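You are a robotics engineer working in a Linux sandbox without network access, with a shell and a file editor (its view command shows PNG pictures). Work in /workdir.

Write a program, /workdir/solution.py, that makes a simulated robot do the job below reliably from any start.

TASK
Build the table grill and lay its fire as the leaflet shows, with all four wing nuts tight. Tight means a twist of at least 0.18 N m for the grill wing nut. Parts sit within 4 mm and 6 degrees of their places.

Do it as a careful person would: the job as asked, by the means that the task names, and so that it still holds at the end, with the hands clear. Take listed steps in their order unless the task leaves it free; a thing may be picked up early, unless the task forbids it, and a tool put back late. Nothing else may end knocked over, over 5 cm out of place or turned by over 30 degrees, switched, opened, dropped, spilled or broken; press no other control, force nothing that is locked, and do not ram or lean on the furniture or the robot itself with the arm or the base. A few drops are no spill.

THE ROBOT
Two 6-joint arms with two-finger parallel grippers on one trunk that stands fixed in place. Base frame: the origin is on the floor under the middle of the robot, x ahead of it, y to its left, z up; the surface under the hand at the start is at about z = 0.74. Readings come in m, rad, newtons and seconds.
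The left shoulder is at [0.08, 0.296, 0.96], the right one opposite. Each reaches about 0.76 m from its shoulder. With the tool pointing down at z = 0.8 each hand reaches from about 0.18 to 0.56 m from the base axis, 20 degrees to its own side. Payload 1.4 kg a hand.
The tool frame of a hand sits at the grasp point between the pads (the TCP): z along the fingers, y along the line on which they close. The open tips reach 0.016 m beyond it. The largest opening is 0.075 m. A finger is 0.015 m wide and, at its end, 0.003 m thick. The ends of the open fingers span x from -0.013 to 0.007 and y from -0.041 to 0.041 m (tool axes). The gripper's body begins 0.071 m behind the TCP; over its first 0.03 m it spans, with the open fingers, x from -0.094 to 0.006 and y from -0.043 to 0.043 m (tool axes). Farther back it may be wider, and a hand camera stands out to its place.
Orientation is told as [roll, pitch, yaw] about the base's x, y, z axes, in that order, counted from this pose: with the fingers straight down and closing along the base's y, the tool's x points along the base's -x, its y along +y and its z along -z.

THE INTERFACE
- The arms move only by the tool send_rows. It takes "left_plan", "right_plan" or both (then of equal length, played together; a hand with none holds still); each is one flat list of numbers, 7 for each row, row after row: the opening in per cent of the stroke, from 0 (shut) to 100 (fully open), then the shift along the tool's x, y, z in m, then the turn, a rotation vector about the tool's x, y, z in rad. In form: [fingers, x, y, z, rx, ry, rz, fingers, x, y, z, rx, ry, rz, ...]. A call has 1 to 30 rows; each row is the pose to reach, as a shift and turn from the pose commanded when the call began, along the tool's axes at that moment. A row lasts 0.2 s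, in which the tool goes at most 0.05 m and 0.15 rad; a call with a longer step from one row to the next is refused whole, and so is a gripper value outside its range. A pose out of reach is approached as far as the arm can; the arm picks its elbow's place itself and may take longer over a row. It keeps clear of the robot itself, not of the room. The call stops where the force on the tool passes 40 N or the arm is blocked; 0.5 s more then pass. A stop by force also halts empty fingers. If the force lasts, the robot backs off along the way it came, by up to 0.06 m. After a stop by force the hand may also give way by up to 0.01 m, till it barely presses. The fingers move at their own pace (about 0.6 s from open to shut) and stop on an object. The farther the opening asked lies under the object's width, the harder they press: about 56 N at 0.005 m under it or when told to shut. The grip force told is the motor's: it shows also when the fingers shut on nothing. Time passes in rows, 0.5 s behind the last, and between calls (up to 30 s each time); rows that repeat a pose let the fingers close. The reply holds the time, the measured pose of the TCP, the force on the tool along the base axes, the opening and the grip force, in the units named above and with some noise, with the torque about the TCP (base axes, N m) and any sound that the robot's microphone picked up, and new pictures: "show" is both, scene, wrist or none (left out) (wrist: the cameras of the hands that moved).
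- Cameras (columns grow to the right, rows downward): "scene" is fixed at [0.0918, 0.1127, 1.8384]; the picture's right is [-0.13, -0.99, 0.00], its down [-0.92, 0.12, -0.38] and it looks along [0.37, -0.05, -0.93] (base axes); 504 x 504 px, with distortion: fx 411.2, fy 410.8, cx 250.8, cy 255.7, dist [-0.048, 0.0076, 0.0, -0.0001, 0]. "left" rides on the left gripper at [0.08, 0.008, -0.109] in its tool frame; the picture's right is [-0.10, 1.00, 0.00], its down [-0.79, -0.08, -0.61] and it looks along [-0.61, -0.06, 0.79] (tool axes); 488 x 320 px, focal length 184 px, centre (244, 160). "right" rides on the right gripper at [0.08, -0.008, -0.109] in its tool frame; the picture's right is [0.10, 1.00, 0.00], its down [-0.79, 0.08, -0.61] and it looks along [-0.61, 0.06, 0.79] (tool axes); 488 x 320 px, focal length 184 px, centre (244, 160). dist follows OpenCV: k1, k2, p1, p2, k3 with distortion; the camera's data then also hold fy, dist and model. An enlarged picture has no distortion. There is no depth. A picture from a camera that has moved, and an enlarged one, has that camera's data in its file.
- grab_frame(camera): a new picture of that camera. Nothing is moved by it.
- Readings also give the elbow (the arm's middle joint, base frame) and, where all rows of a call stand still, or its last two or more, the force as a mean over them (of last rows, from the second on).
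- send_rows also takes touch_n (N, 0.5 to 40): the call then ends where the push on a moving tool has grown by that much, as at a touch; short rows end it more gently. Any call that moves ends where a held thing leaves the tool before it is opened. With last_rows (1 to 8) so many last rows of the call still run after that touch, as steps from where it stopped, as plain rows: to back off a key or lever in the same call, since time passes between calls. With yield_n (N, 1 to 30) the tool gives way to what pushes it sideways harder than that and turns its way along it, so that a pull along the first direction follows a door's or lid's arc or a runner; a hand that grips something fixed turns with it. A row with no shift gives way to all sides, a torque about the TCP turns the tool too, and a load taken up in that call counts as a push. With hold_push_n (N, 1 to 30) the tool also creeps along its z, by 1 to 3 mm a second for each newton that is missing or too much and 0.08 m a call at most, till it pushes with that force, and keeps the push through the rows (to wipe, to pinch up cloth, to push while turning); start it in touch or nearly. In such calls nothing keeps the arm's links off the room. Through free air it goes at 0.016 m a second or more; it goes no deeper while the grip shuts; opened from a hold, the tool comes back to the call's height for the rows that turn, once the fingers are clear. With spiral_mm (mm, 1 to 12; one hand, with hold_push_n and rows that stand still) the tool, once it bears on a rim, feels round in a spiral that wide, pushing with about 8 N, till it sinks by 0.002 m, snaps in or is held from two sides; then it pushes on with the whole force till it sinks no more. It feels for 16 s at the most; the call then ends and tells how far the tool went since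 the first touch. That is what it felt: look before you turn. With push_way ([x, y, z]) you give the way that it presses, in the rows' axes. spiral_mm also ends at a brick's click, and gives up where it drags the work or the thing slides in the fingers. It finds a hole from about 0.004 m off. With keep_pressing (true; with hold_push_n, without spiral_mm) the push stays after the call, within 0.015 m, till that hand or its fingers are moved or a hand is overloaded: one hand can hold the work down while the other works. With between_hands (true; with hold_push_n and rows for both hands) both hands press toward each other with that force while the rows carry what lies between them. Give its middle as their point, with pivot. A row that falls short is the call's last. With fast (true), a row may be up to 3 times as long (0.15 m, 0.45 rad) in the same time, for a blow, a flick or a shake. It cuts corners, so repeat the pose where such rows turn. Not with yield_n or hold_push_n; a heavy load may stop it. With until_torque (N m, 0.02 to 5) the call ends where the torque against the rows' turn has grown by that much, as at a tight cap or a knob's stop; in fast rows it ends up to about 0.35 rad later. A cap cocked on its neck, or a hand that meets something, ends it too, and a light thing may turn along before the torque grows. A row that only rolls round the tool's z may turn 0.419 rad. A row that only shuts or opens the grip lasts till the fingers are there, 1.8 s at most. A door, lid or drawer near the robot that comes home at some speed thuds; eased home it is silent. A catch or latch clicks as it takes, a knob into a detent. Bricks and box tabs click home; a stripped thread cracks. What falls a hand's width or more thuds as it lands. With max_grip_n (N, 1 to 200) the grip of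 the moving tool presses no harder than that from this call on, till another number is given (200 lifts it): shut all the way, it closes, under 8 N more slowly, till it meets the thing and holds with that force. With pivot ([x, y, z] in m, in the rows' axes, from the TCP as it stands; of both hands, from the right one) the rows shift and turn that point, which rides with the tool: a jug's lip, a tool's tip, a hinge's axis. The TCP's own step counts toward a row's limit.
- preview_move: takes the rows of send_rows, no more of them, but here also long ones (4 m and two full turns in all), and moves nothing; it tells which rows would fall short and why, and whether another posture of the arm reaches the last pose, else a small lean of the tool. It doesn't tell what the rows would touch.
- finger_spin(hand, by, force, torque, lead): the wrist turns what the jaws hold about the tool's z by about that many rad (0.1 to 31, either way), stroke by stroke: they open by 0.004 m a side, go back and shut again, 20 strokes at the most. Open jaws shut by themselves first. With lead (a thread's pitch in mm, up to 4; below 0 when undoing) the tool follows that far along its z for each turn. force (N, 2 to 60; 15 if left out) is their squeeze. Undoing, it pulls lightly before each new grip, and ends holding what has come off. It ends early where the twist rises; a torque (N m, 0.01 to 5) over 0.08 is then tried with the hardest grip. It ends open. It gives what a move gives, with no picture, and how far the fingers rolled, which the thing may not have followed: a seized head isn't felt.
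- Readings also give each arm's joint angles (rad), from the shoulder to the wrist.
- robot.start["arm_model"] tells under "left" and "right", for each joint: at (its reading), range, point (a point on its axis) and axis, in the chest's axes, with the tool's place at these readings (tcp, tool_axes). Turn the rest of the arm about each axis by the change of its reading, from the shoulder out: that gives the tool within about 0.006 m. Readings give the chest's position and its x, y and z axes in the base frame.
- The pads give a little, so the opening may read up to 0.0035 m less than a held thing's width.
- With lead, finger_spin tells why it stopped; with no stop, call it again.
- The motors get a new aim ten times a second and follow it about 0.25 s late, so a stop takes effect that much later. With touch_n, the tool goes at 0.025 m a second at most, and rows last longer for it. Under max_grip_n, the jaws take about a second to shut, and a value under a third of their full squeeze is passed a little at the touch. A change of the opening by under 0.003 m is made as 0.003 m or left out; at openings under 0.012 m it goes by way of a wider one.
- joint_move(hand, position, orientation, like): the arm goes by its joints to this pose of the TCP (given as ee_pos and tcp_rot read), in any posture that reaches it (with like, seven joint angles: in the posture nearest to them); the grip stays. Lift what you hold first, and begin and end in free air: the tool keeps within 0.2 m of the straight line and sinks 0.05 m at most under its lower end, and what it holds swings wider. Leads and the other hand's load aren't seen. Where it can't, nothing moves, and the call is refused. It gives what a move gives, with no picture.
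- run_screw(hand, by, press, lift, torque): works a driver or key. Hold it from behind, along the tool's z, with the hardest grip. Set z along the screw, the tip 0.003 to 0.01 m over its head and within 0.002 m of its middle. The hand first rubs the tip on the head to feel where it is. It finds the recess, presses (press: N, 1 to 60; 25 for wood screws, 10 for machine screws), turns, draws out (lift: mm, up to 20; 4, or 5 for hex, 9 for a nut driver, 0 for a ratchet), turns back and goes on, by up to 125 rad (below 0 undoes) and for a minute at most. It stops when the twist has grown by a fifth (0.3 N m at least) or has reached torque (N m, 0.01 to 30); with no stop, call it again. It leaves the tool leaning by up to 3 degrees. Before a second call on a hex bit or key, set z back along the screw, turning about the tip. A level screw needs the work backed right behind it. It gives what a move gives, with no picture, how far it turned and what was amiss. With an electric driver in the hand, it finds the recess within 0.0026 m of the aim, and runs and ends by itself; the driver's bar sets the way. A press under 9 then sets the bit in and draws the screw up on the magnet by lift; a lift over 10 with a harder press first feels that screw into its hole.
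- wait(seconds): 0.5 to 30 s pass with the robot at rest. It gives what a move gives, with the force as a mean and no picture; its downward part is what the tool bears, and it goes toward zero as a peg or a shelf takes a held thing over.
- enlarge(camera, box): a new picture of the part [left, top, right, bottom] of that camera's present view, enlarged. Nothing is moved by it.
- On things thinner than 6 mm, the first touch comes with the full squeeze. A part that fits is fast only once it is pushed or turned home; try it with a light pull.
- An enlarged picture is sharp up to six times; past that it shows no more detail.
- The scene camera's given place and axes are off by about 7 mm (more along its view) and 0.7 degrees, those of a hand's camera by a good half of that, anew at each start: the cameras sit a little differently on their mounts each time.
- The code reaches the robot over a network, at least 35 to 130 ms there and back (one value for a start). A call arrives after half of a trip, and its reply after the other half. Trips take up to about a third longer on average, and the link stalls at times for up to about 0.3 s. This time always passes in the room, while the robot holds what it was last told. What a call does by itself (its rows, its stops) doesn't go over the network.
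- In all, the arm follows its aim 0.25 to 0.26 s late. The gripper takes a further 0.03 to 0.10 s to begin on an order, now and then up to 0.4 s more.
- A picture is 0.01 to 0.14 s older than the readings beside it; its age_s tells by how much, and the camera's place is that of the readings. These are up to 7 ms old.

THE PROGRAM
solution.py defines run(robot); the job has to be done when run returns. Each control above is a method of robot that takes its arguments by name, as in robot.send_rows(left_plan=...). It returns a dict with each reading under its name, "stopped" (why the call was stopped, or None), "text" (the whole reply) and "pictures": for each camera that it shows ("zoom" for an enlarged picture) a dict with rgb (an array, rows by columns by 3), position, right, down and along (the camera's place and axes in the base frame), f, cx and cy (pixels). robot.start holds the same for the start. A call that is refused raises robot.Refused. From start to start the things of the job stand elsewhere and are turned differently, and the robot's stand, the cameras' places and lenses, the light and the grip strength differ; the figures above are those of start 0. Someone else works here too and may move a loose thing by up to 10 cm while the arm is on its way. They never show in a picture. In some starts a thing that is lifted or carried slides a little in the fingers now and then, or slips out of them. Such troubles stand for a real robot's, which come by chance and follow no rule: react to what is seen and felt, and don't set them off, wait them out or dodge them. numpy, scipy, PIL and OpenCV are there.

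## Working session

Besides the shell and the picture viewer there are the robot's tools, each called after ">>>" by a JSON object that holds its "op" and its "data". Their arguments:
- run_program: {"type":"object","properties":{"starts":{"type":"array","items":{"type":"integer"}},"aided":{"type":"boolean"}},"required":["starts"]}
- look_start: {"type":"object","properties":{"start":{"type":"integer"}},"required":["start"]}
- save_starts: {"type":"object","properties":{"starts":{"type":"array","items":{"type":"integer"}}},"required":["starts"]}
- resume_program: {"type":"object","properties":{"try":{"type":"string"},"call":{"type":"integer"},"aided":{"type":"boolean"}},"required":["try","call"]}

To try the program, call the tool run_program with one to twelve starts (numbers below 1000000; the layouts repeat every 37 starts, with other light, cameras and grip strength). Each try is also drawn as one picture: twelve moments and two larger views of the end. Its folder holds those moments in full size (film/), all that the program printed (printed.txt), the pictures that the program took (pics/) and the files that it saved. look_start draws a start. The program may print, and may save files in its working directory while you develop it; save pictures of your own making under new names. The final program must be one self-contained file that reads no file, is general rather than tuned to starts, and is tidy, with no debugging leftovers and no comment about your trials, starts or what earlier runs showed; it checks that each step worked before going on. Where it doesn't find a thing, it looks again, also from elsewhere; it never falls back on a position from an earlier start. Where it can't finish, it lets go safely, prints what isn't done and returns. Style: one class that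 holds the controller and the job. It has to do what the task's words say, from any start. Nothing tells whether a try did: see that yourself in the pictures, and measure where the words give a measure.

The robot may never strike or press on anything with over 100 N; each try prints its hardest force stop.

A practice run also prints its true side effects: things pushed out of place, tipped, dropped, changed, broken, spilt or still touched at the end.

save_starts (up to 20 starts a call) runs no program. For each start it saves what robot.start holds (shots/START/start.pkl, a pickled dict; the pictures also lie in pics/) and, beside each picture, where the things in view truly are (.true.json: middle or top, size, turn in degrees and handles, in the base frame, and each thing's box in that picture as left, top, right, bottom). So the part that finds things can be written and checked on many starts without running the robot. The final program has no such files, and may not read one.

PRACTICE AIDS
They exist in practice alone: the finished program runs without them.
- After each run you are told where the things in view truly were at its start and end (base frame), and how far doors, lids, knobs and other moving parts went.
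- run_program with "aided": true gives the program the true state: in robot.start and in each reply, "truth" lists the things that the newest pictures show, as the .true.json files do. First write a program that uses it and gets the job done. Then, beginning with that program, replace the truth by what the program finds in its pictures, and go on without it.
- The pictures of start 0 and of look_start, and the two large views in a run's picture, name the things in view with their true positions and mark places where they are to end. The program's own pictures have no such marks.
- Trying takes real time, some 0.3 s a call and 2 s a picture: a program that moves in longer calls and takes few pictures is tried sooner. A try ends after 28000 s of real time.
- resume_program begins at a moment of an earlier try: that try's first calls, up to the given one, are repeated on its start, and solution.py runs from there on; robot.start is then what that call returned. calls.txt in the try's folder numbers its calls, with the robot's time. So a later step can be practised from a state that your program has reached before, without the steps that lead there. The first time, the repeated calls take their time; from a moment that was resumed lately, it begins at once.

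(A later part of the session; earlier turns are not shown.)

```bash
cd /workdir && cat src/5_job.py
```

```text
# ---------------------------------------------------------------- the controller and the job

class GrillBuilder:
    """Keeps the estimate of robot and parts, moves the arms and carries out the leaflet's steps.

    A frame has a parent (none for the room), a place in it, and a slice of the filter's covariance.
    """

    def __init__(self, robot):
        self.robot = robot
        self.frames, self.things, self.cov = [], [], np.zeros((0, 0))
        self.plate, self.reply, self.drags = None, robot.start, 0
        self.sites, self.clues, self.phantoms, self.tried = [], [], [], []
        self.scene = self.add_frame("scene", None, told_pose(robot.start["pictures"]["scene"]), spread_of(7, 12))
        self.arms = [self.add_arm(name, side) for name, side in (("left", 1), ("right", -1))]
        self.add_thing("trunk", None, np.eye(4), spread_of(0.1, 0.1))

    # ------------------------------------------------------------ the estimate

    def add_frame(self, name, parent, place, spread, **more):
        first = len(self.cov)
        self.cov = block_diag(self.cov, np.diag(np.square(spread)))
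        self.frames.append(Bag(at=slice(first, len(self.cov)), name=name, parent=parent, place=place, **more))
        return self.frames[-1]

    def add_thing(self, name, parent, place, spread):
        self.things.append(self.add_frame(f"{name} {len(self.frames)}", parent, place, spread, kind=name,
                                          body=KINDS[name].body, seat=None, turned=0.0, tight=False))
        return self.things[-1]

    def add_arm(self, name, side):
        start = self.robot.start
        foot = pose(np.add(start["chest position"], start["arm_model"][name]["point"][0]))
        told = self.told_tool(start, name)
        mount = inv(told) @ told_pose(start["pictures"][name])
        q = joints_for(inv(foot) @ told)
        base = self.add_frame(f"{name} base", None, foot, spread_of(3, 10))
        joints = self.add_frame(f"{name} joints", base, None, JOINT_ERRORS.ravel(), q=q, errors=np.zeros((4, 6)))
        tool = self.add_frame(f"{name} tool", joints, np.eye(4), spread_of(5, 35))
        camera = self.add_frame(name, tool, mount, spread_of((3, 3, 6), 6))
        return Bag(name=name, side=side, foot=foot, mount=mount, base=base, joints=joints, tool=tool, camera=camera,
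                   aim=None, bias=np.zeros(6), friction=FRICTION, opening=STROKE, width=start[f"{name}_grip_width"],
                   held=None, plan=None, empty_bias=None, parked=False)

    @staticmethod
    def told_tool(reply, name):
        return pose(reply[f"{name}_ee_pos"], Rotation.from_euler("xyz", reply[f"{name}_tcp_rot"]).as_matrix()) @ DOWN

    def where(self, frame):
        """A frame's pose in the room."""
        if frame is None:
            return np.eye(4)
        if frame.place is None:
            return self.where(frame.parent) @ chain(frame.q + self.joint_error(frame))[0]
        return self.where(frame.parent) @ frame.place

    @staticmethod
    def joint_error(joints):
        return (joints.errors * error_weights(joints.q)).sum(0)

    def influence(self, frame):
        """How each of the filter's errors moves a frame, as a step of the room."""
        if frame is None:
            return np.zeros((6, len(self.cov)))
        moves = self.influence(frame.parent)
        if frame.place is None:
            _, points, axes = chain(frame.q + self.joint_error(frame))
            turns = carry(self.where(frame.parent)) @ np.c_[np.cross(points, axes), axes].T
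            moves[:, frame.at] = np.hstack([turns * weights for weights in error_weights(frame.q)])
        else:
            moves[:, frame.at] = carry(self.where(frame))
        return moves

    def correct(self, change):
        for frame in self.frames:
            if frame.place is None:
                frame.errors = frame.errors + change[frame.at].reshape(4, 6)
            else:
                frame.place = frame.place @ step(change[frame.at])

    def doubt(self, frame, spread, about=np.eye(4)):
        """Add uncertainty to a frame, given at a pose in its own axes."""
        moves = carry(about) * spread
        self.cov[frame.at, frame.at] += moves @ moves.T

    def put(self, frame, parent, place, spread, about=np.eye(4)):
        """Start the estimate of a frame anew."""
        frame.parent, frame.place = parent, place
        self.cov[frame.at] = self.cov[:, frame.at] = 0
        self.doubt(frame, spread, about)

    def lay(self, thing, place, within=3):
        """Start the estimate of a thing anew as lying on the table, within so many mm of a pose."""
        self.put(thing, None, place, spread_of((within, within, 0.2), (2, 2, 50)), pose(turn=place[:3, :3].T))

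    def note_posture(self, arm, told):
        """Take a new reading of the tool; the passing joint errors fade with the way that was gone."""
        joints = arm.joints
        q = joints_for(inv(arm.foot) @ told)
        if np.isnan(q).any():
            return
        keep = np.repeat(np.exp(-abs(q - joints.q).sum() / np.array([np.inf, np.inf, 1.0, 0.006])), 6)
        joints.q, joints.errors = q, joints.errors * keep.reshape(4, 6)
        self.cov[joints.at] *= keep[:, None]
        self.cov[:, joints.at] *= keep
        self.cov[joints.at, joints.at] += np.diag(JOINT_ERRORS.ravel() ** 2 * (1 - keep ** 2))

    # ------------------------------------------------------------ seeing

    def picture(self, camera, box, zoom):
        """A view of a box of a camera's picture, pieced together from enlargements."""
        size = np.array(self.robot.start["pictures"][camera.name]["rgb"].shape[1::-1])
        low, high = np.clip(box, 0, size)
        tile = np.ceil(size / np.clip((size / np.maximum(high - low, 1)).min(), zoom, 5.9))
        spare = np.maximum(tile - (high - low), 0) / 2
        first, last = np.clip([low - spare, high + spare - tile], 0, size - tile)
        counts = np.ceil((last - first - 4).clip(0) / (tile - 6)).astype(int) + 1
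        tiles = [self.robot.enlarge(camera=camera.name, box=[int(n) for n in (u, v, u + tile[0], v + tile[1])])
                 ["pictures"]["zoom"] for u in np.linspace(first[0], last[0], counts[0])
                 for v in np.linspace(first[1], last[1], counts[1])]
        view = view_of(tiles)
        view.camera = camera
        for arm in self.arms:
            if camera is arm.camera:
                self.note_posture(arm, view.told @ inv(arm.mount))
        return view

    def picture_of(self, camera, points, margin=0.008, zoom=1.9):
        """A view that holds these points of the room as far as the camera sees them."""
        lens = self.robot.start["pictures"][camera.name]
        seen = apply(inv(self.where(camera)), points)
        pixels = project(Bag(f=lens["f"], centre=np.array([lens["cx"], lens["cy"]])), seen)
        border = margin * lens["f"] / max(seen[:, 2].mean(), 0.1) + 2
        low, high = pixels.min(0) - border, pixels.max(0) + border
        if camera is not self.scene:
            high[1] = min(high[1], 240)
        return self.picture(camera, (low, high), zoom)

    def screens(self, camera, without=()):
        """What may stand in a camera's way: the things and the hands."""
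        back = inv(self.where(camera))
        found = [(thing.body, back @ self.where(thing), 0.0003) for thing in self.things if thing not in without]
        for arm in self.arms:
            tool = back @ self.where(arm.tool)
            if arm.tool not in without:
                found += [(body, tool @ place, 0.001) for body, place in zip(FINGERS, finger_places(arm.width))]
                found.append((HOUSING if camera is arm.camera else PALM, tool, 0.002))
            if camera is not arm.camera and not arm.parked:
                _, points, axes = chain(arm.joints.q)
                for start, end in zip(points[1:3], points[2:4]):
                    along = (end - start) / norm(end - start)
                    limb = pose(start, np.c_[along, axes[1], np.cross(along, axes[1])])
                    found.append((LIMB, back @ arm.foot @ limb, 0))
        return found

    def group(self, thing):
        """A thing with all that rides on it."""
        return [thing] + [other for other in self.things if other.parent is thing]

    def fit(self, view, frame, items, screens):
        """Fit items to a view, within what the estimate allows for their frame."""
        eye, T = self.where(view.camera), self.where(frame)
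        moves = carry(inv(T)) @ (self.influence(frame) - self.influence(view.camera))
        corners = np.vstack([apply(place, body.box) for body, place in items])
        ray = np.r_[corners.mean(0) - apply(inv(T), eye[:3, 3]), 0, 0, 0]
        size = norm(np.ptp(corners, axis=0))
        # The models are good to a tenth of a millimetre or two, which tells the more on the distance.
        blur = 0.0002 + 0.0003 * norm(ray)
        noise = np.diag(np.r_[[blur] * 3, [blur / size] * 3] ** 2) + np.outer(ray, ray) * (blur / size) ** 2
        if frame in self.all("shield") and frame.parent is view.camera.parent:  # seen on edge
            noise += np.diag(spread_of((10, 0, 10), (0, 200, 0)) ** 2)
        spread = np.linalg.cholesky(moves @ self.cov @ moves.T + noise)
        fit = align(view, items, inv(eye) @ T, spread, screens)
        fit.gain = self.cov @ moves.T @ np.linalg.inv(spread).T
        fit.step = spread @ fit.moved
        return fit

    def measure(self, view, frame, items=None, least=SEEN, wide=False):
        """Update the estimate by a frame's fit in a view. Gives the fit; its score is under least if it failed.

        With wide, a doubtful fit is tried again as if the thing had shifted and the arm erred more than is usual.
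        """
        members = [frame] if items else self.group(frame)
        items = items or [(part.body, np.eye(4) if part is frame else part.place) for part in members]
        screens = self.screens(view.camera, members)
        fit = self.fit(view, frame, items, screens)
        if wide and fit.score < 0.7:
            before = self.cov.copy()
            self.unsettle(frame, view.camera)
            second = self.fit(view, frame, items, screens)
            if second.score > max(fit.score + 0.07, least) and len(second.points) > 0.6 * len(fit.points):
                fit = second
            else:
                self.cov = before
        # After a long step the fit is repeated, since the filter is linear only over short ones.
        if fit.score >= least and (norm(fit.step[:3]) > 0.004 or norm(fit.step[3:]) > 0.03):
            self.correct(fit.gain @ fit.moved)
            fit = self.fit(view, frame, items, self.screens(view.camera, members))
        if fit.score >= least:
            self.correct(fit.gain @ fit.moved)
            self.cov -= fit.gain @ (np.eye(6) - np.linalg.inv(fit.information)) @ fit.gain.T
        return fit

    def unsettle(self, thing, camera):
        """Allow for a thing's having slid in the fingers or on its support, and for an unusual error of the arm."""
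        for arm in self.arms:
            if thing is arm.held:
                return self.doubt(thing, spread_of((3, 1, 3), (50, 100, 50)), inv(thing.place) @ pose(PAD))
        spread = spread_of(2, 50) if thing.parent else spread_of((3, 3, 0.2), (2, 2, 40))
        self.doubt(thing, spread, pose(turn=self.where(thing)[:3, :3].T))
        for arm in self.arms:
            if camera is arm.camera:
                slow = arm.joints.at.start + np.arange(12, 18)
                self.cov[slow, slow] += 0.008 ** 2

    def corners(self, *things):
        return np.vstack([apply(self.where(thing), thing.body.box) for thing in things])

    def look(self, camera, thing, margin=0.008):
        """Picture a thing and measure it. Gives the fit."""
        return self.measure(self.picture_of(camera, self.corners(thing), margin), thing, wide=True)

    # ------------------------------------------------------------ moving

    def call(self, control, **arguments):
        reply = self.reply = getattr(self.robot, control)(**arguments)
        for arm in self.arms:
            self.note_posture(arm, self.told_tool(reply, arm.name))
            arm.width = reply[f"{arm.name}_grip_width"]
        for arm in self.arms:
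            if arm.held and (arm.width < 0.0007 or "left the tool" in (reply["stopped"] or "")):
                arm.aim, part = None, arm.held
                self.forget(part)
                raise RuntimeError(f"the {part.kind} slipped out of the fingers")
        return reply

    def posture(self, arm, tool):
        """The joint readings at which the tool truly has this pose, or these poses."""
        q = joints_for(inv(self.where(arm.base)) @ tool @ inv(arm.tool.place), 0.008)
        return q - self.joint_error(arm.joints)

    def tools_at(self, arm, postures):
        base, error = self.where(arm.base), self.joint_error(arm.joints)
        return np.array([base @ chain(q + error)[0] @ arm.tool.place for q in postures])

    def anchor(self, arm):
        """Give the arm its aim outright, since rows count from a command that may have drifted from it.

        After a stop, the aim is where the arm stands.
        """
        if arm.aim is None:
            arm.aim = np.clip(arm.joints.q + arm.bias, *LIMITS)
        T = arm.foot @ chain(arm.aim)[0] @ DOWN
        with suppress(self.robot.Refused):
            self.call("joint_move", hand=arm.name, position=T[:3, 3].tolist(),
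                      orientation=Rotation.from_matrix(T[:3, :3]).as_euler("xyz").tolist())

    def send(self, arm, aims, **options):
        """Send one row for each of these aims of the joints. Gives the reason if the robot stopped them."""
        if arm.aim is None:
            self.anchor(arm)
        scale = 3 if options.get("fast") else 1
        path, aims = [arm.aim], np.clip(aims, LIMITS[0] + 0.01, LIMITS[1] - 0.01)
        for aim, length in zip(aims, row_lengths([arm.aim, *aims], 0.047 * scale, 0.143 * scale)):
            path += list(np.linspace(path[-1], aim, int(length) + 2)[1:])
        for first in range(0, len(path) - 1, 30):
            start = inv(chain(path[first])[0])
            rows = [(100 * arm.opening / STROKE, *unstep(start @ chain(q)[0])) for q in path[first + 1:][:30]]
            reply = self.call("send_rows", **{f"{arm.name}_plan": np.ravel(rows).tolist()}, **options)
            if reply["stopped"] or "out of reach" in reply["text"]:
                arm.aim = None
                return reply["stopped"] or "out of reach"
        arm.aim = path[-1]
        return None

    def drive(self, arm, postures, speed=1.0, learn=0.3, force=(0, 0, 0), **options):
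        """Follow a path of postures; each moving joint is aimed ahead by what its friction holds it back."""
        if arm.aim is None:
            self.anchor(arm)
        arm.parked = False
        start = trail = arm.joints.q
        aims, play = [], 0.0012
        for q in paced([start, *postures], speed):
            trail = np.clip(trail, q - play, q + play)
            aims.append(q + arm.bias + arm.friction * (q - trail) / play + bearing(q, force))
        stopped = self.send(arm, aims, **options)
        if not stopped:
            miss = np.where(abs(q - start) > 0.01, q - arm.joints.q, 0).clip(-0.05 * learn, 0.05 * learn)
            arm.bias = np.clip(arm.bias + learn * miss, -0.06, 0.06)
            if not arm.held:
                arm.friction = np.clip(arm.friction + 0.1 * miss * (q - trail) / play, 0.4 * FRICTION, 2 * FRICTION)
        return stopped

    def straight(self, arm, tool, start=None):
        """Postures along the straight way of the tool to a pose."""
        start = self.where(arm.tool) if start is None else start
        way = unstep(inv(start) @ tool)
        count = int(max(norm(way[:3]) / 0.01, norm(way[3:]) / 0.08)) + 1
        return self.posture(arm, between(start, tool, np.arange(1, count + 1) / count))

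    def move(self, arm, tool, speed=0.5, **options):
        """Move the tool straight to a pose."""
        postures = self.straight(arm, tool)
        if leeway(postures).min() < -0.01:
            raise RuntimeError(f"the {arm.name} arm cannot reach its aim")
        return self.drive(arm, postures, speed, **options)

    def nudge(self, arm, tool, points, upward):
        """Bring points of the tool's frame to where that pose has them, by as few joints as pays."""
        _, pivots, axes = chain(arm.joints.q + self.joint_error(arm.joints))
        back = inv(self.where(arm.base))
        here = apply(back @ self.where(arm.tool), points)
        weights = np.array([1, 1, upward]) / np.sqrt(len(points))
        miss = ((apply(back @ tool, points) - here) * weights).ravel()
        levers = np.array([(np.cross(axis, here - pivot) * weights).ravel() for pivot, axis in zip(pivots, axes)]).T
        choices = []
        for joints in (np.arange(1, 64)[:, None] >> np.arange(6)) & 1:
            used = levers * joints
            change = np.linalg.solve(used.T @ used + 0.01 ** 2 * np.eye(6), used.T @ miss)
            choices.append((norm(miss - used @ change) ** 2 + ((used * LANDING) ** 2).sum() / 2, change))
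        return self.drive(arm, [arm.joints.q + min(choices, key=lambda choice: choice[0])[1]])

    def miss(self, arm, tool, points, upward):
        """How far points of the tool's frame are at most from where that pose has them."""
        return norm((apply(tool, points) - apply(self.where(arm.tool), points)) * (1, 1, upward)).max()

    def settle(self, arm, tool, points, within, upward=1.0, tries=5):
        """Nudge till no point is farther than this from its place. Tells whether that was so from the first."""
        for done in range(tries):
            miss = self.miss(arm, tool, points, upward)
            if miss < within:
                return done == 0
            if done == 1 and miss > 0.003:
                self.anchor(arm)
            self.nudge(arm, tool, points, upward)
        return False

    def set_fingers(self, arm, opening, **options):
        arm.opening = float(np.clip(opening, 0, STROKE))
        if arm.aim is None:
            self.anchor(arm)
        return self.send(arm, [arm.aim], **options)

    def cloud(self, *without):
        """Points on the known things."""
        return np.vstack([apply(self.where(thing), thing.body.cloud) for thing in self.things if thing not in without])

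    def hazards(self, arm):
        """Points that a travelling hand keeps clear of; it stays high while a tall thing is not yet found."""
        ceiling = np.mgrid[0.42:0.75:0.01, -0.3:0.5:0.01, 0.835:0.84:0.01].reshape(3, -1).T
        found = self.all("leg stand") and self.all("shield stand")
        return self.cloud(arm.held) if found else np.r_[self.cloud(arm.held), ceiling]

    def lifted(self, arm, tool, level):
        """The tool raised to a level, and drawn toward the arm's foot if it cannot get there otherwise."""
        top = raised(tool, max(level - tool[2, 3], 0))
        inward = (arm.foot - tool)[:3, 3] * (1, 1, 0)
        for pull in np.arange(0, 0.16, 0.015):
            for lean in (0, 0.15, 0.3):
                turn = pose(turn=lean * np.cross(UP, inward) / norm(inward))
                near = pose(top[:3, 3] + pull * inward / norm(inward), (turn @ top)[:3, :3])
                if leeway(self.posture(arm, near)) > 0.02:
                    return near
        return tool

    def route(self, arm, goal, room=0.02):
        """The lowest way through free air to a posture."""
        ends = self.tools_at(arm, [arm.joints.q, goal])
        cloud = self.hazards(arm)
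        load = arm.held and (arm.held.body, arm.held.place)
        width, routes = max(arm.width, arm.opening), []
        for level in (TABLE, *(ends[:, 2, 3].min() + np.arange(0.02, 0.2, 0.025))):
            tops = [self.lifted(arm, end, level) for end in ends]
            path = [arm.joints.q, *self.straight(arm, tops[0], ends[0]), *self.straight(arm, tops[1], ends[1])[::-1]]
            path = np.array([*path, goal])
            path = fine(path[leeway(path) > -0.05], 0.05)
            tools = self.tools_at(arm, path)
            rooms = np.array([hand_clearance(tool, width, cloud, load, room) for tool in tools])
            away = [norm((tools - end)[:, :2, 3]) for end in ends]
            needs = np.minimum(min(rooms[0], 0.005) + 0.4 * away[0], min(rooms[-1], 0.005) + 0.4 * away[1])
            routes.append(((rooms - needs.clip(None, room)).min(), path))
            if routes[-1][0] > -0.002:
                break
        spare, path = max(routes, key=lambda route: route[0])
        if spare < -0.8 * room:
            raise RuntimeError(f"the {arm.name} arm has no free way")
        return path[1:]

    def open_to(self, arm, opening):
        """Choose the opening for the next move; fingers that would meet something on their way are lifted first."""
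        tool, cloud = self.where(arm.tool), self.cloud()
        if min(hand_clearance(tool, width, cloud) for width in np.linspace(arm.width, opening, 8)) < 0.002:
            self.withdraw(arm, 0.03)
        arm.opening = opening

    def travel(self, arm, tool):
        """Take the tool through free air to a pose, with the other arm out of the way."""
        self.park(*(other for other in self.arms if other is not arm))
        goal = self.posture(arm, tool)
        if leeway(goal) < -0.01:
            raise RuntimeError(f"the {arm.name} arm cannot reach its aim")
        stopped = self.drive(arm, self.route(arm, goal))
        if stopped:
            raise RuntimeError(f"the {arm.name} arm was stopped on its way: {stopped}")
        self.anchor(arm)

    def park(self, *arms):
        """Swing arms aside, with their cameras turned to the table."""
        for arm in arms:
            if not arm.parked:
                aside = np.array([1.5 * arm.side, 0.2, 0.15, -0.35, -0.55 * arm.side, -1.9 * arm.side])
                arm.parked = not self.drive(arm, self.route(arm, aside))
```

```bash
cd /workdir && cat src/2_parts.py src/4_arm.py
```

```text
# ---------------------------------------------------------------- the parts (mm, origin at the middle of the foot)

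CORNERS = [(100, 55), (100, -55), (-100, 55), (-100, -55)]
PLATE = ([block(120, 75, (2, 6))] + walls(76.8, 41.8, 2.4, (6, 10.2))
         + mirrored(walls(8.6, 8.6, 2.7, (6, 24), CORNERS[0]), 0, 1))
PAN_RIMS = [[(70 + r, 0), *ring(r, (70, 35), 12)[:4], (0, 35 + r)] for r in (5, 3.5)]
PAN = [block(73.5, 38.5, (0, 2))] + mirrored(
    [prism([rim[k + i] for rim in PAN_RIMS for i in (0, 1)], 0, 16) for k in range(5)], 0, 1)
LEG = [block(8, 8, (0, 62)), np.r_[prism(ring(3), 62, 89), prism(ring(2), 89, 90)]]
STUD_TIP = (0, 0, 0.088)
POCKETS = mirrored([block((31.5, 34.5), (50, 54), (20, 45)), block((55.5, 58.5), (50, 54), (20, 45)),
                    block((31.5, 58.5), (54, 57), (20, 45))], 0)
BOWL = (walls(82, 47, 3, (0, 45)) + mirrored([block(82, (39, 47), (0, 3))], 1)
        + mirrored([block((85, 115), 68, (42, 45))], 0) + POCKETS)
HANDLE = [block(11, 70, (0, 14))]
NUT = [prism(ring(8), 0, 10)] + mirrored([prism([(5, 1), (8, 1), (17, 8), (17, 18), (9, 18), (5, 10)], -2, 2, 1)], 0)
GRATE = (mirrored([block((76, 80), 45.5, (0, 5))], 0) + mirrored([block(76, (41.5, 45.5), (0, 5))], 1)
         + [block(76, (y - 3.4, y + 3.4), (0, 5)) for y in range(-33, 34, 11)]
         + mirrored([block((x - 1.25, x + 1.25), (12, 28.4), (5, 15)) for x in (17.2, 34.8, 69.5)], 0, 1))
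LOG = [prism(ring(16, (0, 13.86), 6), -25, 25, 1)]
LIGHTER = [np.r_[prism(ring(9, sides=24), 2.4, 27.6), prism(ring(8, sides=24), 0, 30)]]
RACK = ([prism(ring(1.5, (k * 9.8, 6.3), 12), -49.5, 49.5, 1) for k in range(-8, 9)]
        + mirrored([block(80, (42.4, 45.6), (0, 4.6))], 1)
        + mirrored([prism(ring(2.5, (68.4, 34.3), 12), -19, 19, 1)], 0)
        + mirrored([prism(ring(2.5, (68.4, 22), 12), 6.3, 31.3)], 0, 1))
SHIELD = ([prism([(s * x, z) for s in (1, -1) for x, z in ((70, 20), (70, 62), (55, 78))], -1.5, 1.5, 1)]
          + mirrored([block((35, 55), 1.5, (0, 20))], 0))
LEG_STAND = [block(85, 18, (0, 20))]
SOCKET = np.array([(1, 1), (-1, 1), (-1, -1), (1, -1)]) * 8.9
SHIELD_STAND = [block(66, 20, (0, 20))]
LEAFLET = [prism([(15 * k + x, 25.6 * k + z) for k in (strip, strip + 1) for x, z in ((0, 2), (3, 0))], -209, 209, 1)
           for strip in range(10)]
TRUNK = ([block((60, 166), 430, (z, z + 12)) for z in range(776, 872, 12)]
         + mirrored([prism(ring(72, (60, 300), 8), z, z + 30) for z in range(880, 1000, 30)], 1))

# Colours as log(R/G), log(G/B), log(G), less those of the table top: the mean, then the scatter.
STEEL = (-0.16, -0.23, 0.35), (0.06, 0.1, 0.7)
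IRON = (-0.14, -0.23, -1.0), (0.08, 0.12, 0.6)
PAPER = (-0.14, -0.14, 0.5), (0.1, 0.14, 0.8)
RED = (0.7, -0.08, -0.85), (0.3, 0.18, 0.8)
BEECH = (0.09, 0.15, 0.0), (0.055, 0.085, 0.65)
WOOL = (0.03, 0.27, 0.07), (0.055, 0.11, 0.65)
BRASS = (0.13, 0.6, -0.15), (0.13, 0.28, 0.8)


def kind(solids, colour, period=PI, holes=(), spacing=1.5, bars=None, load=None, faces=1, **more):
    """A kind of thing; it is the same when turned by the period about z, or rolled about y to one of so many faces.

    Bars is a box that holds a row of like edges, which count less since one is easily taken for the next.
    A stand is known by its load.
    """
    body = looks = shape(solids, holes, spacing)
    if bars is not None:
        body.span[((body.points > bars.min(0) * MM) & (body.points < bars.max(0) * MM)).all(1)] *= 0.15
    if load:
        loaded = [solid + place for place in load[2] for solid in load[1]]
        looks, inner = shape(solids + loaded), shape(loaded).inner
        looks.inner = inner[inner[:, 2] > body.high[2]]
    handling = {"play": 1.2, "push": 9, "squeeze": 200, "toll": 8, "guided": True, "grips": [], "aslant": [], **more}
    middle = body.box.mean(0)
    rolls = [pose(middle, (0, 2 * PI * face / faces, 0)) @ pose(-middle) for face in range(faces)]
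    return Bag(body=body, looks=looks, colour=np.array(colour), period=period, rolls=rolls, load=load, **handling)


# Seats are places on the foot plate. Lead is how far over its seat a part first meets what guides it, play how
# well it is lined up there, and push how much deeper it is then aimed; guided parts cannot end off their seats.
# A grip is the point between the pads, the angle of the line they close on, the width there and a cost;
# those listed as aslant may lean across the part, or lie askew on a nut's wing, since the pads square it up;
# that takes a toll for each rad.
KINDS = {
    "trunk": kind(TRUNK, IRON, spacing=8),
    "plate": kind(PLATE, STEEL),
    "leaflet": kind(LEAFLET, PAPER, 2 * PI, spacing=4),
    "leg stand": kind(LEG_STAND, IRON, PI, [(SOCKET + (x, 0), 24) for x in range(-66, 67, 44)],
                      load=("leg", LEG, [(x, 0, 4) for x in range(-66, 67, 44)])),
    "shield stand": kind(SHIELD_STAND, IRON, load=("shield", SHIELD, [(0, 0, 4)])),
    "pan": kind(PAN, STEEL, seats=[(0, 0, 6)], lead=4.2,
                grips=[(x, y, 12, PI / 2, 1.5, abs(x) / 60) for x in (0, 30, -30, 55, -55) for y in (39.25, -39.25)]
                + [(x, 0, 12, 0, 1.5, 1) for x in (74.25, -74.25)]),
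    "leg": kind(LEG, IRON, PI / 2, seats=[(*corner, 6) for corner in CORNERS], lead=17.6, play=0.6, push=10,
                grips=[(0, 0, z, angle, 16, abs(z - 44) / 40) for angle in (0, PI / 2) for z in (44, 53)]),
    "bowl": kind(BOWL, RED, 2 * PI, [(ring(4, corner), 45) for corner in CORNERS], seats=[(0, 0, 26)], lead=28, push=20,
                 aslant=[(x, y, 28, PI / 2, 3, abs(x) / 30) for x in (0, 18, -18, 40, -40, 65, -65)
                         for y in (48.5, -48.5)]),
    "handle": kind(HANDLE, BEECH, PI, [(ring(3.8, (0, y)), 14) for y in (55, -55)], seats=[(100, 0, 71), (-100, 0, 71)],
                   lead=25, play=0.9, faces=2,
                   grips=[(0, y, 9, 0, 22, abs(y) / 40) for y in (0, 22, -22)],
                   aslant=[(0, y, 11, 0, 22, 3 + abs(y) / 40) for y in (0, 25, -25)]),
    "nut": kind(NUT, BRASS, PI, [(ring(3.3), 10)], 1.0, seats=[(*corner, 85) for corner in CORNERS], lead=11, play=0.6,
                grips=[(0, 0, 8, PI / 2, 16, 0), (0, 0, 12, 0, 34, 0.8), (0, 0, 8.5, 0, 34, 2)],
                aslant=[(x, 0, 16, PI / 2, 4, 6) for x in (15, -15)]),
    "grate": kind(GRATE, IRON, bars=block(75, 43, (-1, 5.1)), seats=[(0, 0, 29)], lead=42, play=0.9, push=6,
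                  grips=[(x, y, 12.3, 0, 37, abs(x) / 25) for x in (0, 52.15, -52.15) for y in (18, -18)]),
    "log": kind(LOG, IRON, seats=[(x, 0, 34) for x in (0, 52, -52)], lead=10, squeeze=25, guided=False, faces=6,
                grips=[(0, 0, 15, PI / 2, 50, 0)] + [(0, y, 14, 0, 32, 2 + abs(y) / 8) for y in (0, 15, -15)]),
    "lighter": kind(LIGHTER, WOOL, PI / 12, spacing=1.0, seats=[(26, 0, 34), (-26, 0, 34)], lead=20, squeeze=20,
                    push=18, guided=False, grips=[(0, 0, 24, angle, 18, 0) for angle in np.arange(12) * PI / 12]),
    "rack": kind(RACK, STEEL, seats=[(0, 0, 66.2)], lead=5,
                 grips=[(x, y, 18, *way) for x in (68.4, -68.4)
                        for y, *way in ((0, PI / 2, 49, 0), (22, 0, 5, 0.5), (-22, 0, 5, 0.5))]),
    "shield": kind(SHIELD, IRON, seats=[(0, 52, 51)], lead=20, play=0.6, toll=25,
                   grips=[(x, 0, 62, PI / 2, 3, (x / 25) ** 2) for x in (0, 20, -20, 40, -40)],
                   aslant=[(x, 0, 75, PI / 2, 3, 2 + (x / 12) ** 2) for x in (0, 12, -12, 24, -24)]),
}
ORDER = ["pan", "leg", "bowl", "handle", "nut", "grate", "log", "lighter", "rack", "shield"]
THREAD = 0.006  # how far over its seat a nut meets the thread, whose pitch is 1 mm
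TURNS = 38  # rad from there till it is tight
NUT_GRIP = (0, 0, 0.0105)
TIGHT = 0.38  # N m as read, with the wrist's friction


def turns_of(name, place):
    """A pose in all the turns about its z that come to the same for a kind of part; a nut may have any."""
    period = PI / 12 if name == "nut" else KINDS[name].period
    return [place @ flat(0, 0, 0, turn) for turn in np.arange(0, 6.2, period)]


def grounded(body, turn):
    """The pose in which a body with this turn stands on the ground, its centre over the origin."""
    T = pose(turn=turn) @ pose(-body.centre)
    return raised(T, -apply(T, np.vstack(body.solids))[:, 2].min())


def leaning(body, rest):
    """A pose on the way from upright to a rest, from which a body safely tips back upright."""
    poses = [grounded(body, share * rotvec(rest)) for share in np.arange(0, 1, 0.02)]
    return raised(poses[int(0.65 * np.argmax(np.diff([apply(T, body.centre)[2] for T in poses]) < 0))], 0.003)


@cache
def rests_of(name):
    """The different poses in which a kind of part can lie on the table and be taken, the upright one first."""
    this, rests = KINDS[name], [] if name == "shield" else [np.eye(4)]
    if this.body.high[0] > 0.03:
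        return rests
    planes = ConvexHull(np.vstack(this.body.solids) - this.body.centre).equations
    normals, depths = planes[:, :3], -planes[:, 3]
    stable = (normals * depths[:, None] @ normals.T - depths).max(1) < 0.00002
    ways = np.random.default_rng(0).normal(size=(2000, 3))
    shares = np.bincount((ways @ normals.T / depths * stable).argmax(1), minlength=len(depths)) / len(ways)
    found = {}
    for normal, depth, share in zip(normals, depths, shares):
        level = next((level for level in found if abs(level - depth) < 0.0005), depth)
        if share:
            found.setdefault(level, [0, normal])[0] += share
    for share, normal in sorted(found.values(), key=lambda rest: -rest[0])[:3]:
        rest = grounded(this.body, Rotation.align_vectors([-UP], [normal])[0].as_matrix())
        if share > 0.12 and max((rest @ roll)[2, 2] for roll in this.rolls) < 0.99:
            rests.append(rest)
    return rests
# ---------------------------------------------------------------- arm and hand

# Joint angles count from the posture with the upper arm upright and the fingers down.
AXES = np.eye(3)[[2, 1, 1, 1, 0, 2]]
LINKS = np.array([(20, 0, 41), (0, 0, 264), (245, 0, 60), (0, 0, -74), (0, 0, 0), (-44, 0, -166.3)]) * MM
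LIMITS = np.array([(-2.58, -1.53, -1.05, -3.1, -1.53, -2.06), (2.58, 2.06, 1.48, -0.035, 1.53, 2.06)])
REACH = 0.5111  # from the shoulder to the wrist, with the elbow at its limit
DOWN = pose(turn=(0, PI, 0))
FRICTION = np.array([5, 14, 10, 9, 11, 7.5]) * MM  # rad by which a moving joint trails its aim
LANDING = 0.0025  # rad by which that varies
STIFFNESS = np.array([80, 80, 80, 10, 10, 10])  # N m for each rad
# What the joint readings miss (rad): offset, sag for each N m, a slowly changing rest, and rattle.
JOINT_ERRORS = np.array([[30] * 6, [5, 5, 5, 20, 20, 20], [4.5] * 6, [0.8] * 6]) * MM
STROKE = 0.075
HOVER = 0.045
LEANS = np.arange(-3, 4) * 0.09
HOOK = 0.008  # how far behind and below an edge the fingers' ends go to draw a part along
PAD = np.array([1.2, 0, 11]) * MM  # the point between the pads that grips, in the tool's frame
JAWS = PAD + np.array([(0, 20, 0), (0, -20, 0), (0, 0, -20)]) * MM

# Sections of a finger: z, back and front x, inner and outer distance from the pad's face.
SECTIONS = [[(x, y, z) for x in (back, 7) for y in (inner, outer)] for z, back, inner, outer in (
    (16, -4, 0, 2.8), (-10.8, -25.7, 0, 7.7), (-45, -56.6, 3, 21), (-71, -94, 3, 28))]
FINGER = [np.vstack(SECTIONS[:2]), np.vstack(SECTIONS[1:]), block((-92, -50), (3, 21), (-71, -44))]
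FINGER_ENDS, FINGER_ROOTS = [np.vstack(mirrored([np.array(section)], 1)) * MM for section in SECTIONS[:2]]
FINGERS = [shape([solid * (1, side, 1) for solid in FINGER], spacing=3) for side in (1, -1)]
PALM = shape([block((-94, 8), 44, (-135, -71)), block((-85, -3), 40, (-210, -135)),
              block((8, 104), 24, (-135, -94))], spacing=20)
HOUSING = shape([block((-94, 8), 44, (-135, -71))], spacing=20)
LIMB = shape([block((-50, 310), 42, 50)], spacing=50)


def finger_tip(side):
    """The end of a finger, of which only the outline is looked for."""
    body = shape([np.vstack(SECTIONS[i:i + 2]) * (1, side, 1) for i in (0, 1)], spacing=1)
    height = body.points[:, 2]
    keep = (height > -0.036) & ((abs(body.tangent[:, 2]) > 0.3) | (height > 0.0155))
    for field in ("points", "tangent", "first", "second", "soft", "span"):
        setattr(body, field, getattr(body, field)[keep])
    body.soft[:] = True
    return body


FINGER_TIPS = [finger_tip(1), finger_tip(-1)]


def finger_places(width):
    return [flat(0, side * width / 2, 0) for side in (1, -1)]


def chain(q):
    """The tool's pose and the joints' points and axes, from the arm's foot."""
    T, points, axes = np.eye(4), [], []
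    for angle, axis, link in zip(q, AXES, LINKS):
        points.append(T[:3, 3])
        axes.append(T[:3, :3] @ axis)
        T = T @ pose(turn=axis * angle) @ pose(link)
    return T @ DOWN, np.array(points), np.array(axes)


def joints_for(T, slack=0.0):
    """Joint angles for one or many tool poses given from the arm's foot; not numbers beyond the reach and slack."""
    R = T[..., :3, :3] @ DOWN[:3, :3]
    x, y, z = np.moveaxis(T[..., :3, 3] - R @ LINKS[5], -1, 0)
    swing = np.arctan2(y, x)
    cos, sin = np.cos(swing)[..., None], np.sin(swing)[..., None]
    ahead, aside = cos * R[..., 0, :] + sin * R[..., 1, :], cos * R[..., 1, :] - sin * R[..., 0, :]
    pitch = np.arctan2(ahead[..., 2], R[..., 2, 2])
    out = np.hypot(x, y) - LINKS[0, 0] - LINKS[3, 2] * np.sin(pitch)
    up = z - LINKS[0, 2] - LINKS[3, 2] * np.cos(pitch)
    upper, fore = norm(LINKS[1:3])
    with np.errstate(invalid="ignore"):
        reach = np.hypot(out, up)
        reach = np.where((REACH < reach) & (reach < REACH + slack), REACH, reach)
        bend = np.arccos((reach ** 2 - upper ** 2 - fore ** 2) / (2 * upper * fore))
    shoulder = np.arctan2(out, up) - np.arctan2(fore * np.sin(bend), upper + fore * np.cos(bend))
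    elbow = bend - np.arctan2(LINKS[2, 0], LINKS[2, 2])
    return np.stack([swing, shoulder, elbow, pitch - shoulder - elbow, -np.arcsin(aside[..., 2].clip(-1, 1)),
                     np.arctan2(aside[..., 0], aside[..., 1])], -1)


def leeway(q):
    """How far one or many postures are from the nearest joint limit."""
    return np.nan_to_num(np.minimum(q - LIMITS[0], LIMITS[1] - q).min(-1), nan=-1)


def bearing(q, force):
    """By how much the joints are aimed beyond a posture for the fingers to exert a force."""
    tool, points, axes = chain(q)
    return np.cross(axes, apply(tool, PAD) - points) @ force / STIFFNESS


def error_weights(q):
    """How much each of the joint errors counts in a posture; sag goes by the torque of the arm's weight."""
    tool, points, axes = chain(q)
    masses = [(1.2, points[1:3].mean(0)), (1.0, points[2:4].mean(0)), (0.4, points[4]), (0.35, points[5]),
              (0.7, apply(tool, (-0.03, 0, -0.09)))]
    weights = np.ones((4, 6))
    for j in range(6):
        moment = sum(mass * (centre - points[j]) for mass, centre in masses[max(j - 1, 0):])
        weights[1, j] = 9.8 * np.cross(UP, moment) @ axes[j]
    return weights


def tool_pose(position, yaw=0.0, tilt=0.0):
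    """A tool pointing down, turned by the yaw, with the fingers tilted away from its camera's side."""
    return flat(*position, yaw) @ pose(turn=(0, -tilt, 0)) @ DOWN


@cache
def grips_of(name, fallen=False):
    """All tool poses that take and that then hold a kind of part (in its frame), with the widths and the costs.

    One that has fallen over may be taken from all round, and with the very ends of the fingers.
    """
    this, grips = KINDS[name], []
    tilts = np.radians(np.arange(-180, 180, 7.5) if fallen else np.arange(-60, 61, 7.5))
    for grip, side, tilt, short in product(this.grips + this.aslant, (PI / 2, -PI / 2), tilts, range(1 + fallen)):
        *point, angle, width, cost = grip
        middle, back = tool_pose(np.array(point) * MM, angle + side, tilt), pose(-PAD - UP * 0.003 * short)
        if hand_clearance(pose(UP) @ middle @ back, (width + 3) * MM, this.body.cloud + UP, far=0.001) > -0.001:
            axis = 2.8 * middle[2, :3] if name == "nut" else np.eye(3)[0]
            for lean in LEANS if grip in this.aslant else [0]:
                grips.append((middle @ pose(turn=lean * axis) @ back, middle @ back, width * MM,
                              cost + short + this.toll * abs(lean)))
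    return [np.array(column) for column in zip(*grips)]


def pointing(heading, lean, roll):
    """The tool's pose with the shut fingers' ends on the origin, leaning so that they point along a heading."""
    turn = pose(turn=lean * np.array([np.sin(heading), -np.cos(heading), 0])) @ tool_pose((0, 0, 0), heading + roll)
    ends = apply(turn, FINGER_ENDS)
    return pose(-ends[ends[:, 2] < ends[:, 2].min() + 0.0005].mean(0)) @ turn


def riding(tool, way):
    """How much (0 to 1) fingers that end on the origin tend to ride up on an edge when they move a way."""
    roots = apply(tool, FINGER_ROOTS)
    return np.sin(np.arctan2(roots @ way, roots[:, 2]).max().clip(0, PI / 2)) ** 2


def between(start, end, shares):
    """Poses on the straight way from one pose to another."""
    turn = rotvec(inv(start) @ end)
    return np.array([pose(start[:3, 3] + share * (end - start)[:3, 3], (start @ pose(turn=share * turn))[:3, :3])
                     for share in shares])


def row_lengths(postures, shift, turn):
    """How many rows of this shift and turn each step of a path takes."""
    tools = [chain(q)[0] for q in postures]
    steps = np.array([unstep(inv(a) @ b) for a, b in zip(tools, tools[1:])])
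    return np.maximum(norm(steps[:, :3]) / shift, norm(steps[:, 3:]) / turn)


def resampled(postures, lengths, marks):
    """The postures at these marks along a path whose steps have the given lengths."""
    return np.array([np.interp(marks, np.r_[0, np.cumsum(lengths)], joint) for joint in np.transpose(postures)]).T


def fine(postures, size=0.08):
    """The same path in steps of at most this many rad."""
    lengths = abs(np.diff(postures, axis=0)).max(1) / size + 1e-9
    marks = np.r_[0, np.cumsum(lengths)]
    return resampled(postures, lengths, np.union1d(marks, np.arange(0, marks[-1])))


def paced(postures, speed):
    """A posture for each row along a path, with a soft start and a soft end."""
    postures = fine(postures)
    lengths = row_lengths(postures, 0.04 * speed, 0.125 * speed) + 1e-9
    count = int(lengths.sum() + 2.5) if lengths.sum() > 0.33 else 1
    rows = np.arange(count)
    shares = np.cumsum(np.minimum(1, np.minimum((rows + 1) / 2, (count - rows) / 3)))
    return resampled(postures, lengths, shares / shares[-1] * lengths.sum())


def hand_clearance(tool, width, cloud, load=None, far=0.02):
    """How far the hand, with its load (body, pose in the tool), stays from the cloud and the table.

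    The robot keeps its fingers off its own trunk as if they were wide open.
    """
    cloud = cloud[norm(cloud - tool[:3, 3]) < 0.25]
    points = apply(inv(tool), cloud)
    trunk = (cloud[:, 0] < 0.167) & (cloud[:, 2] > 0.775)
    folded = np.c_[points[:, 0], abs(points[:, 1]) - np.where(trunk, STROKE, width) / 2, points[:, 2]]
    corners = [*(np.vstack(FINGERS[i].solids) + (0, side * width / 2, 0) for i, side in enumerate((1, -1))),
               *PALM.solids]
    room = min(clearance(FINGERS[0], folded, far), clearance(PALM, points, far + 0.004) - 0.004)
    if load:
        room = min(room, clearance(load[0], apply(inv(load[1]), points), far))
        corners.append(apply(load[1], load[0].box))
    return min(room, apply(tool, np.vstack(corners))[:, 2].min() - TABLE)
```

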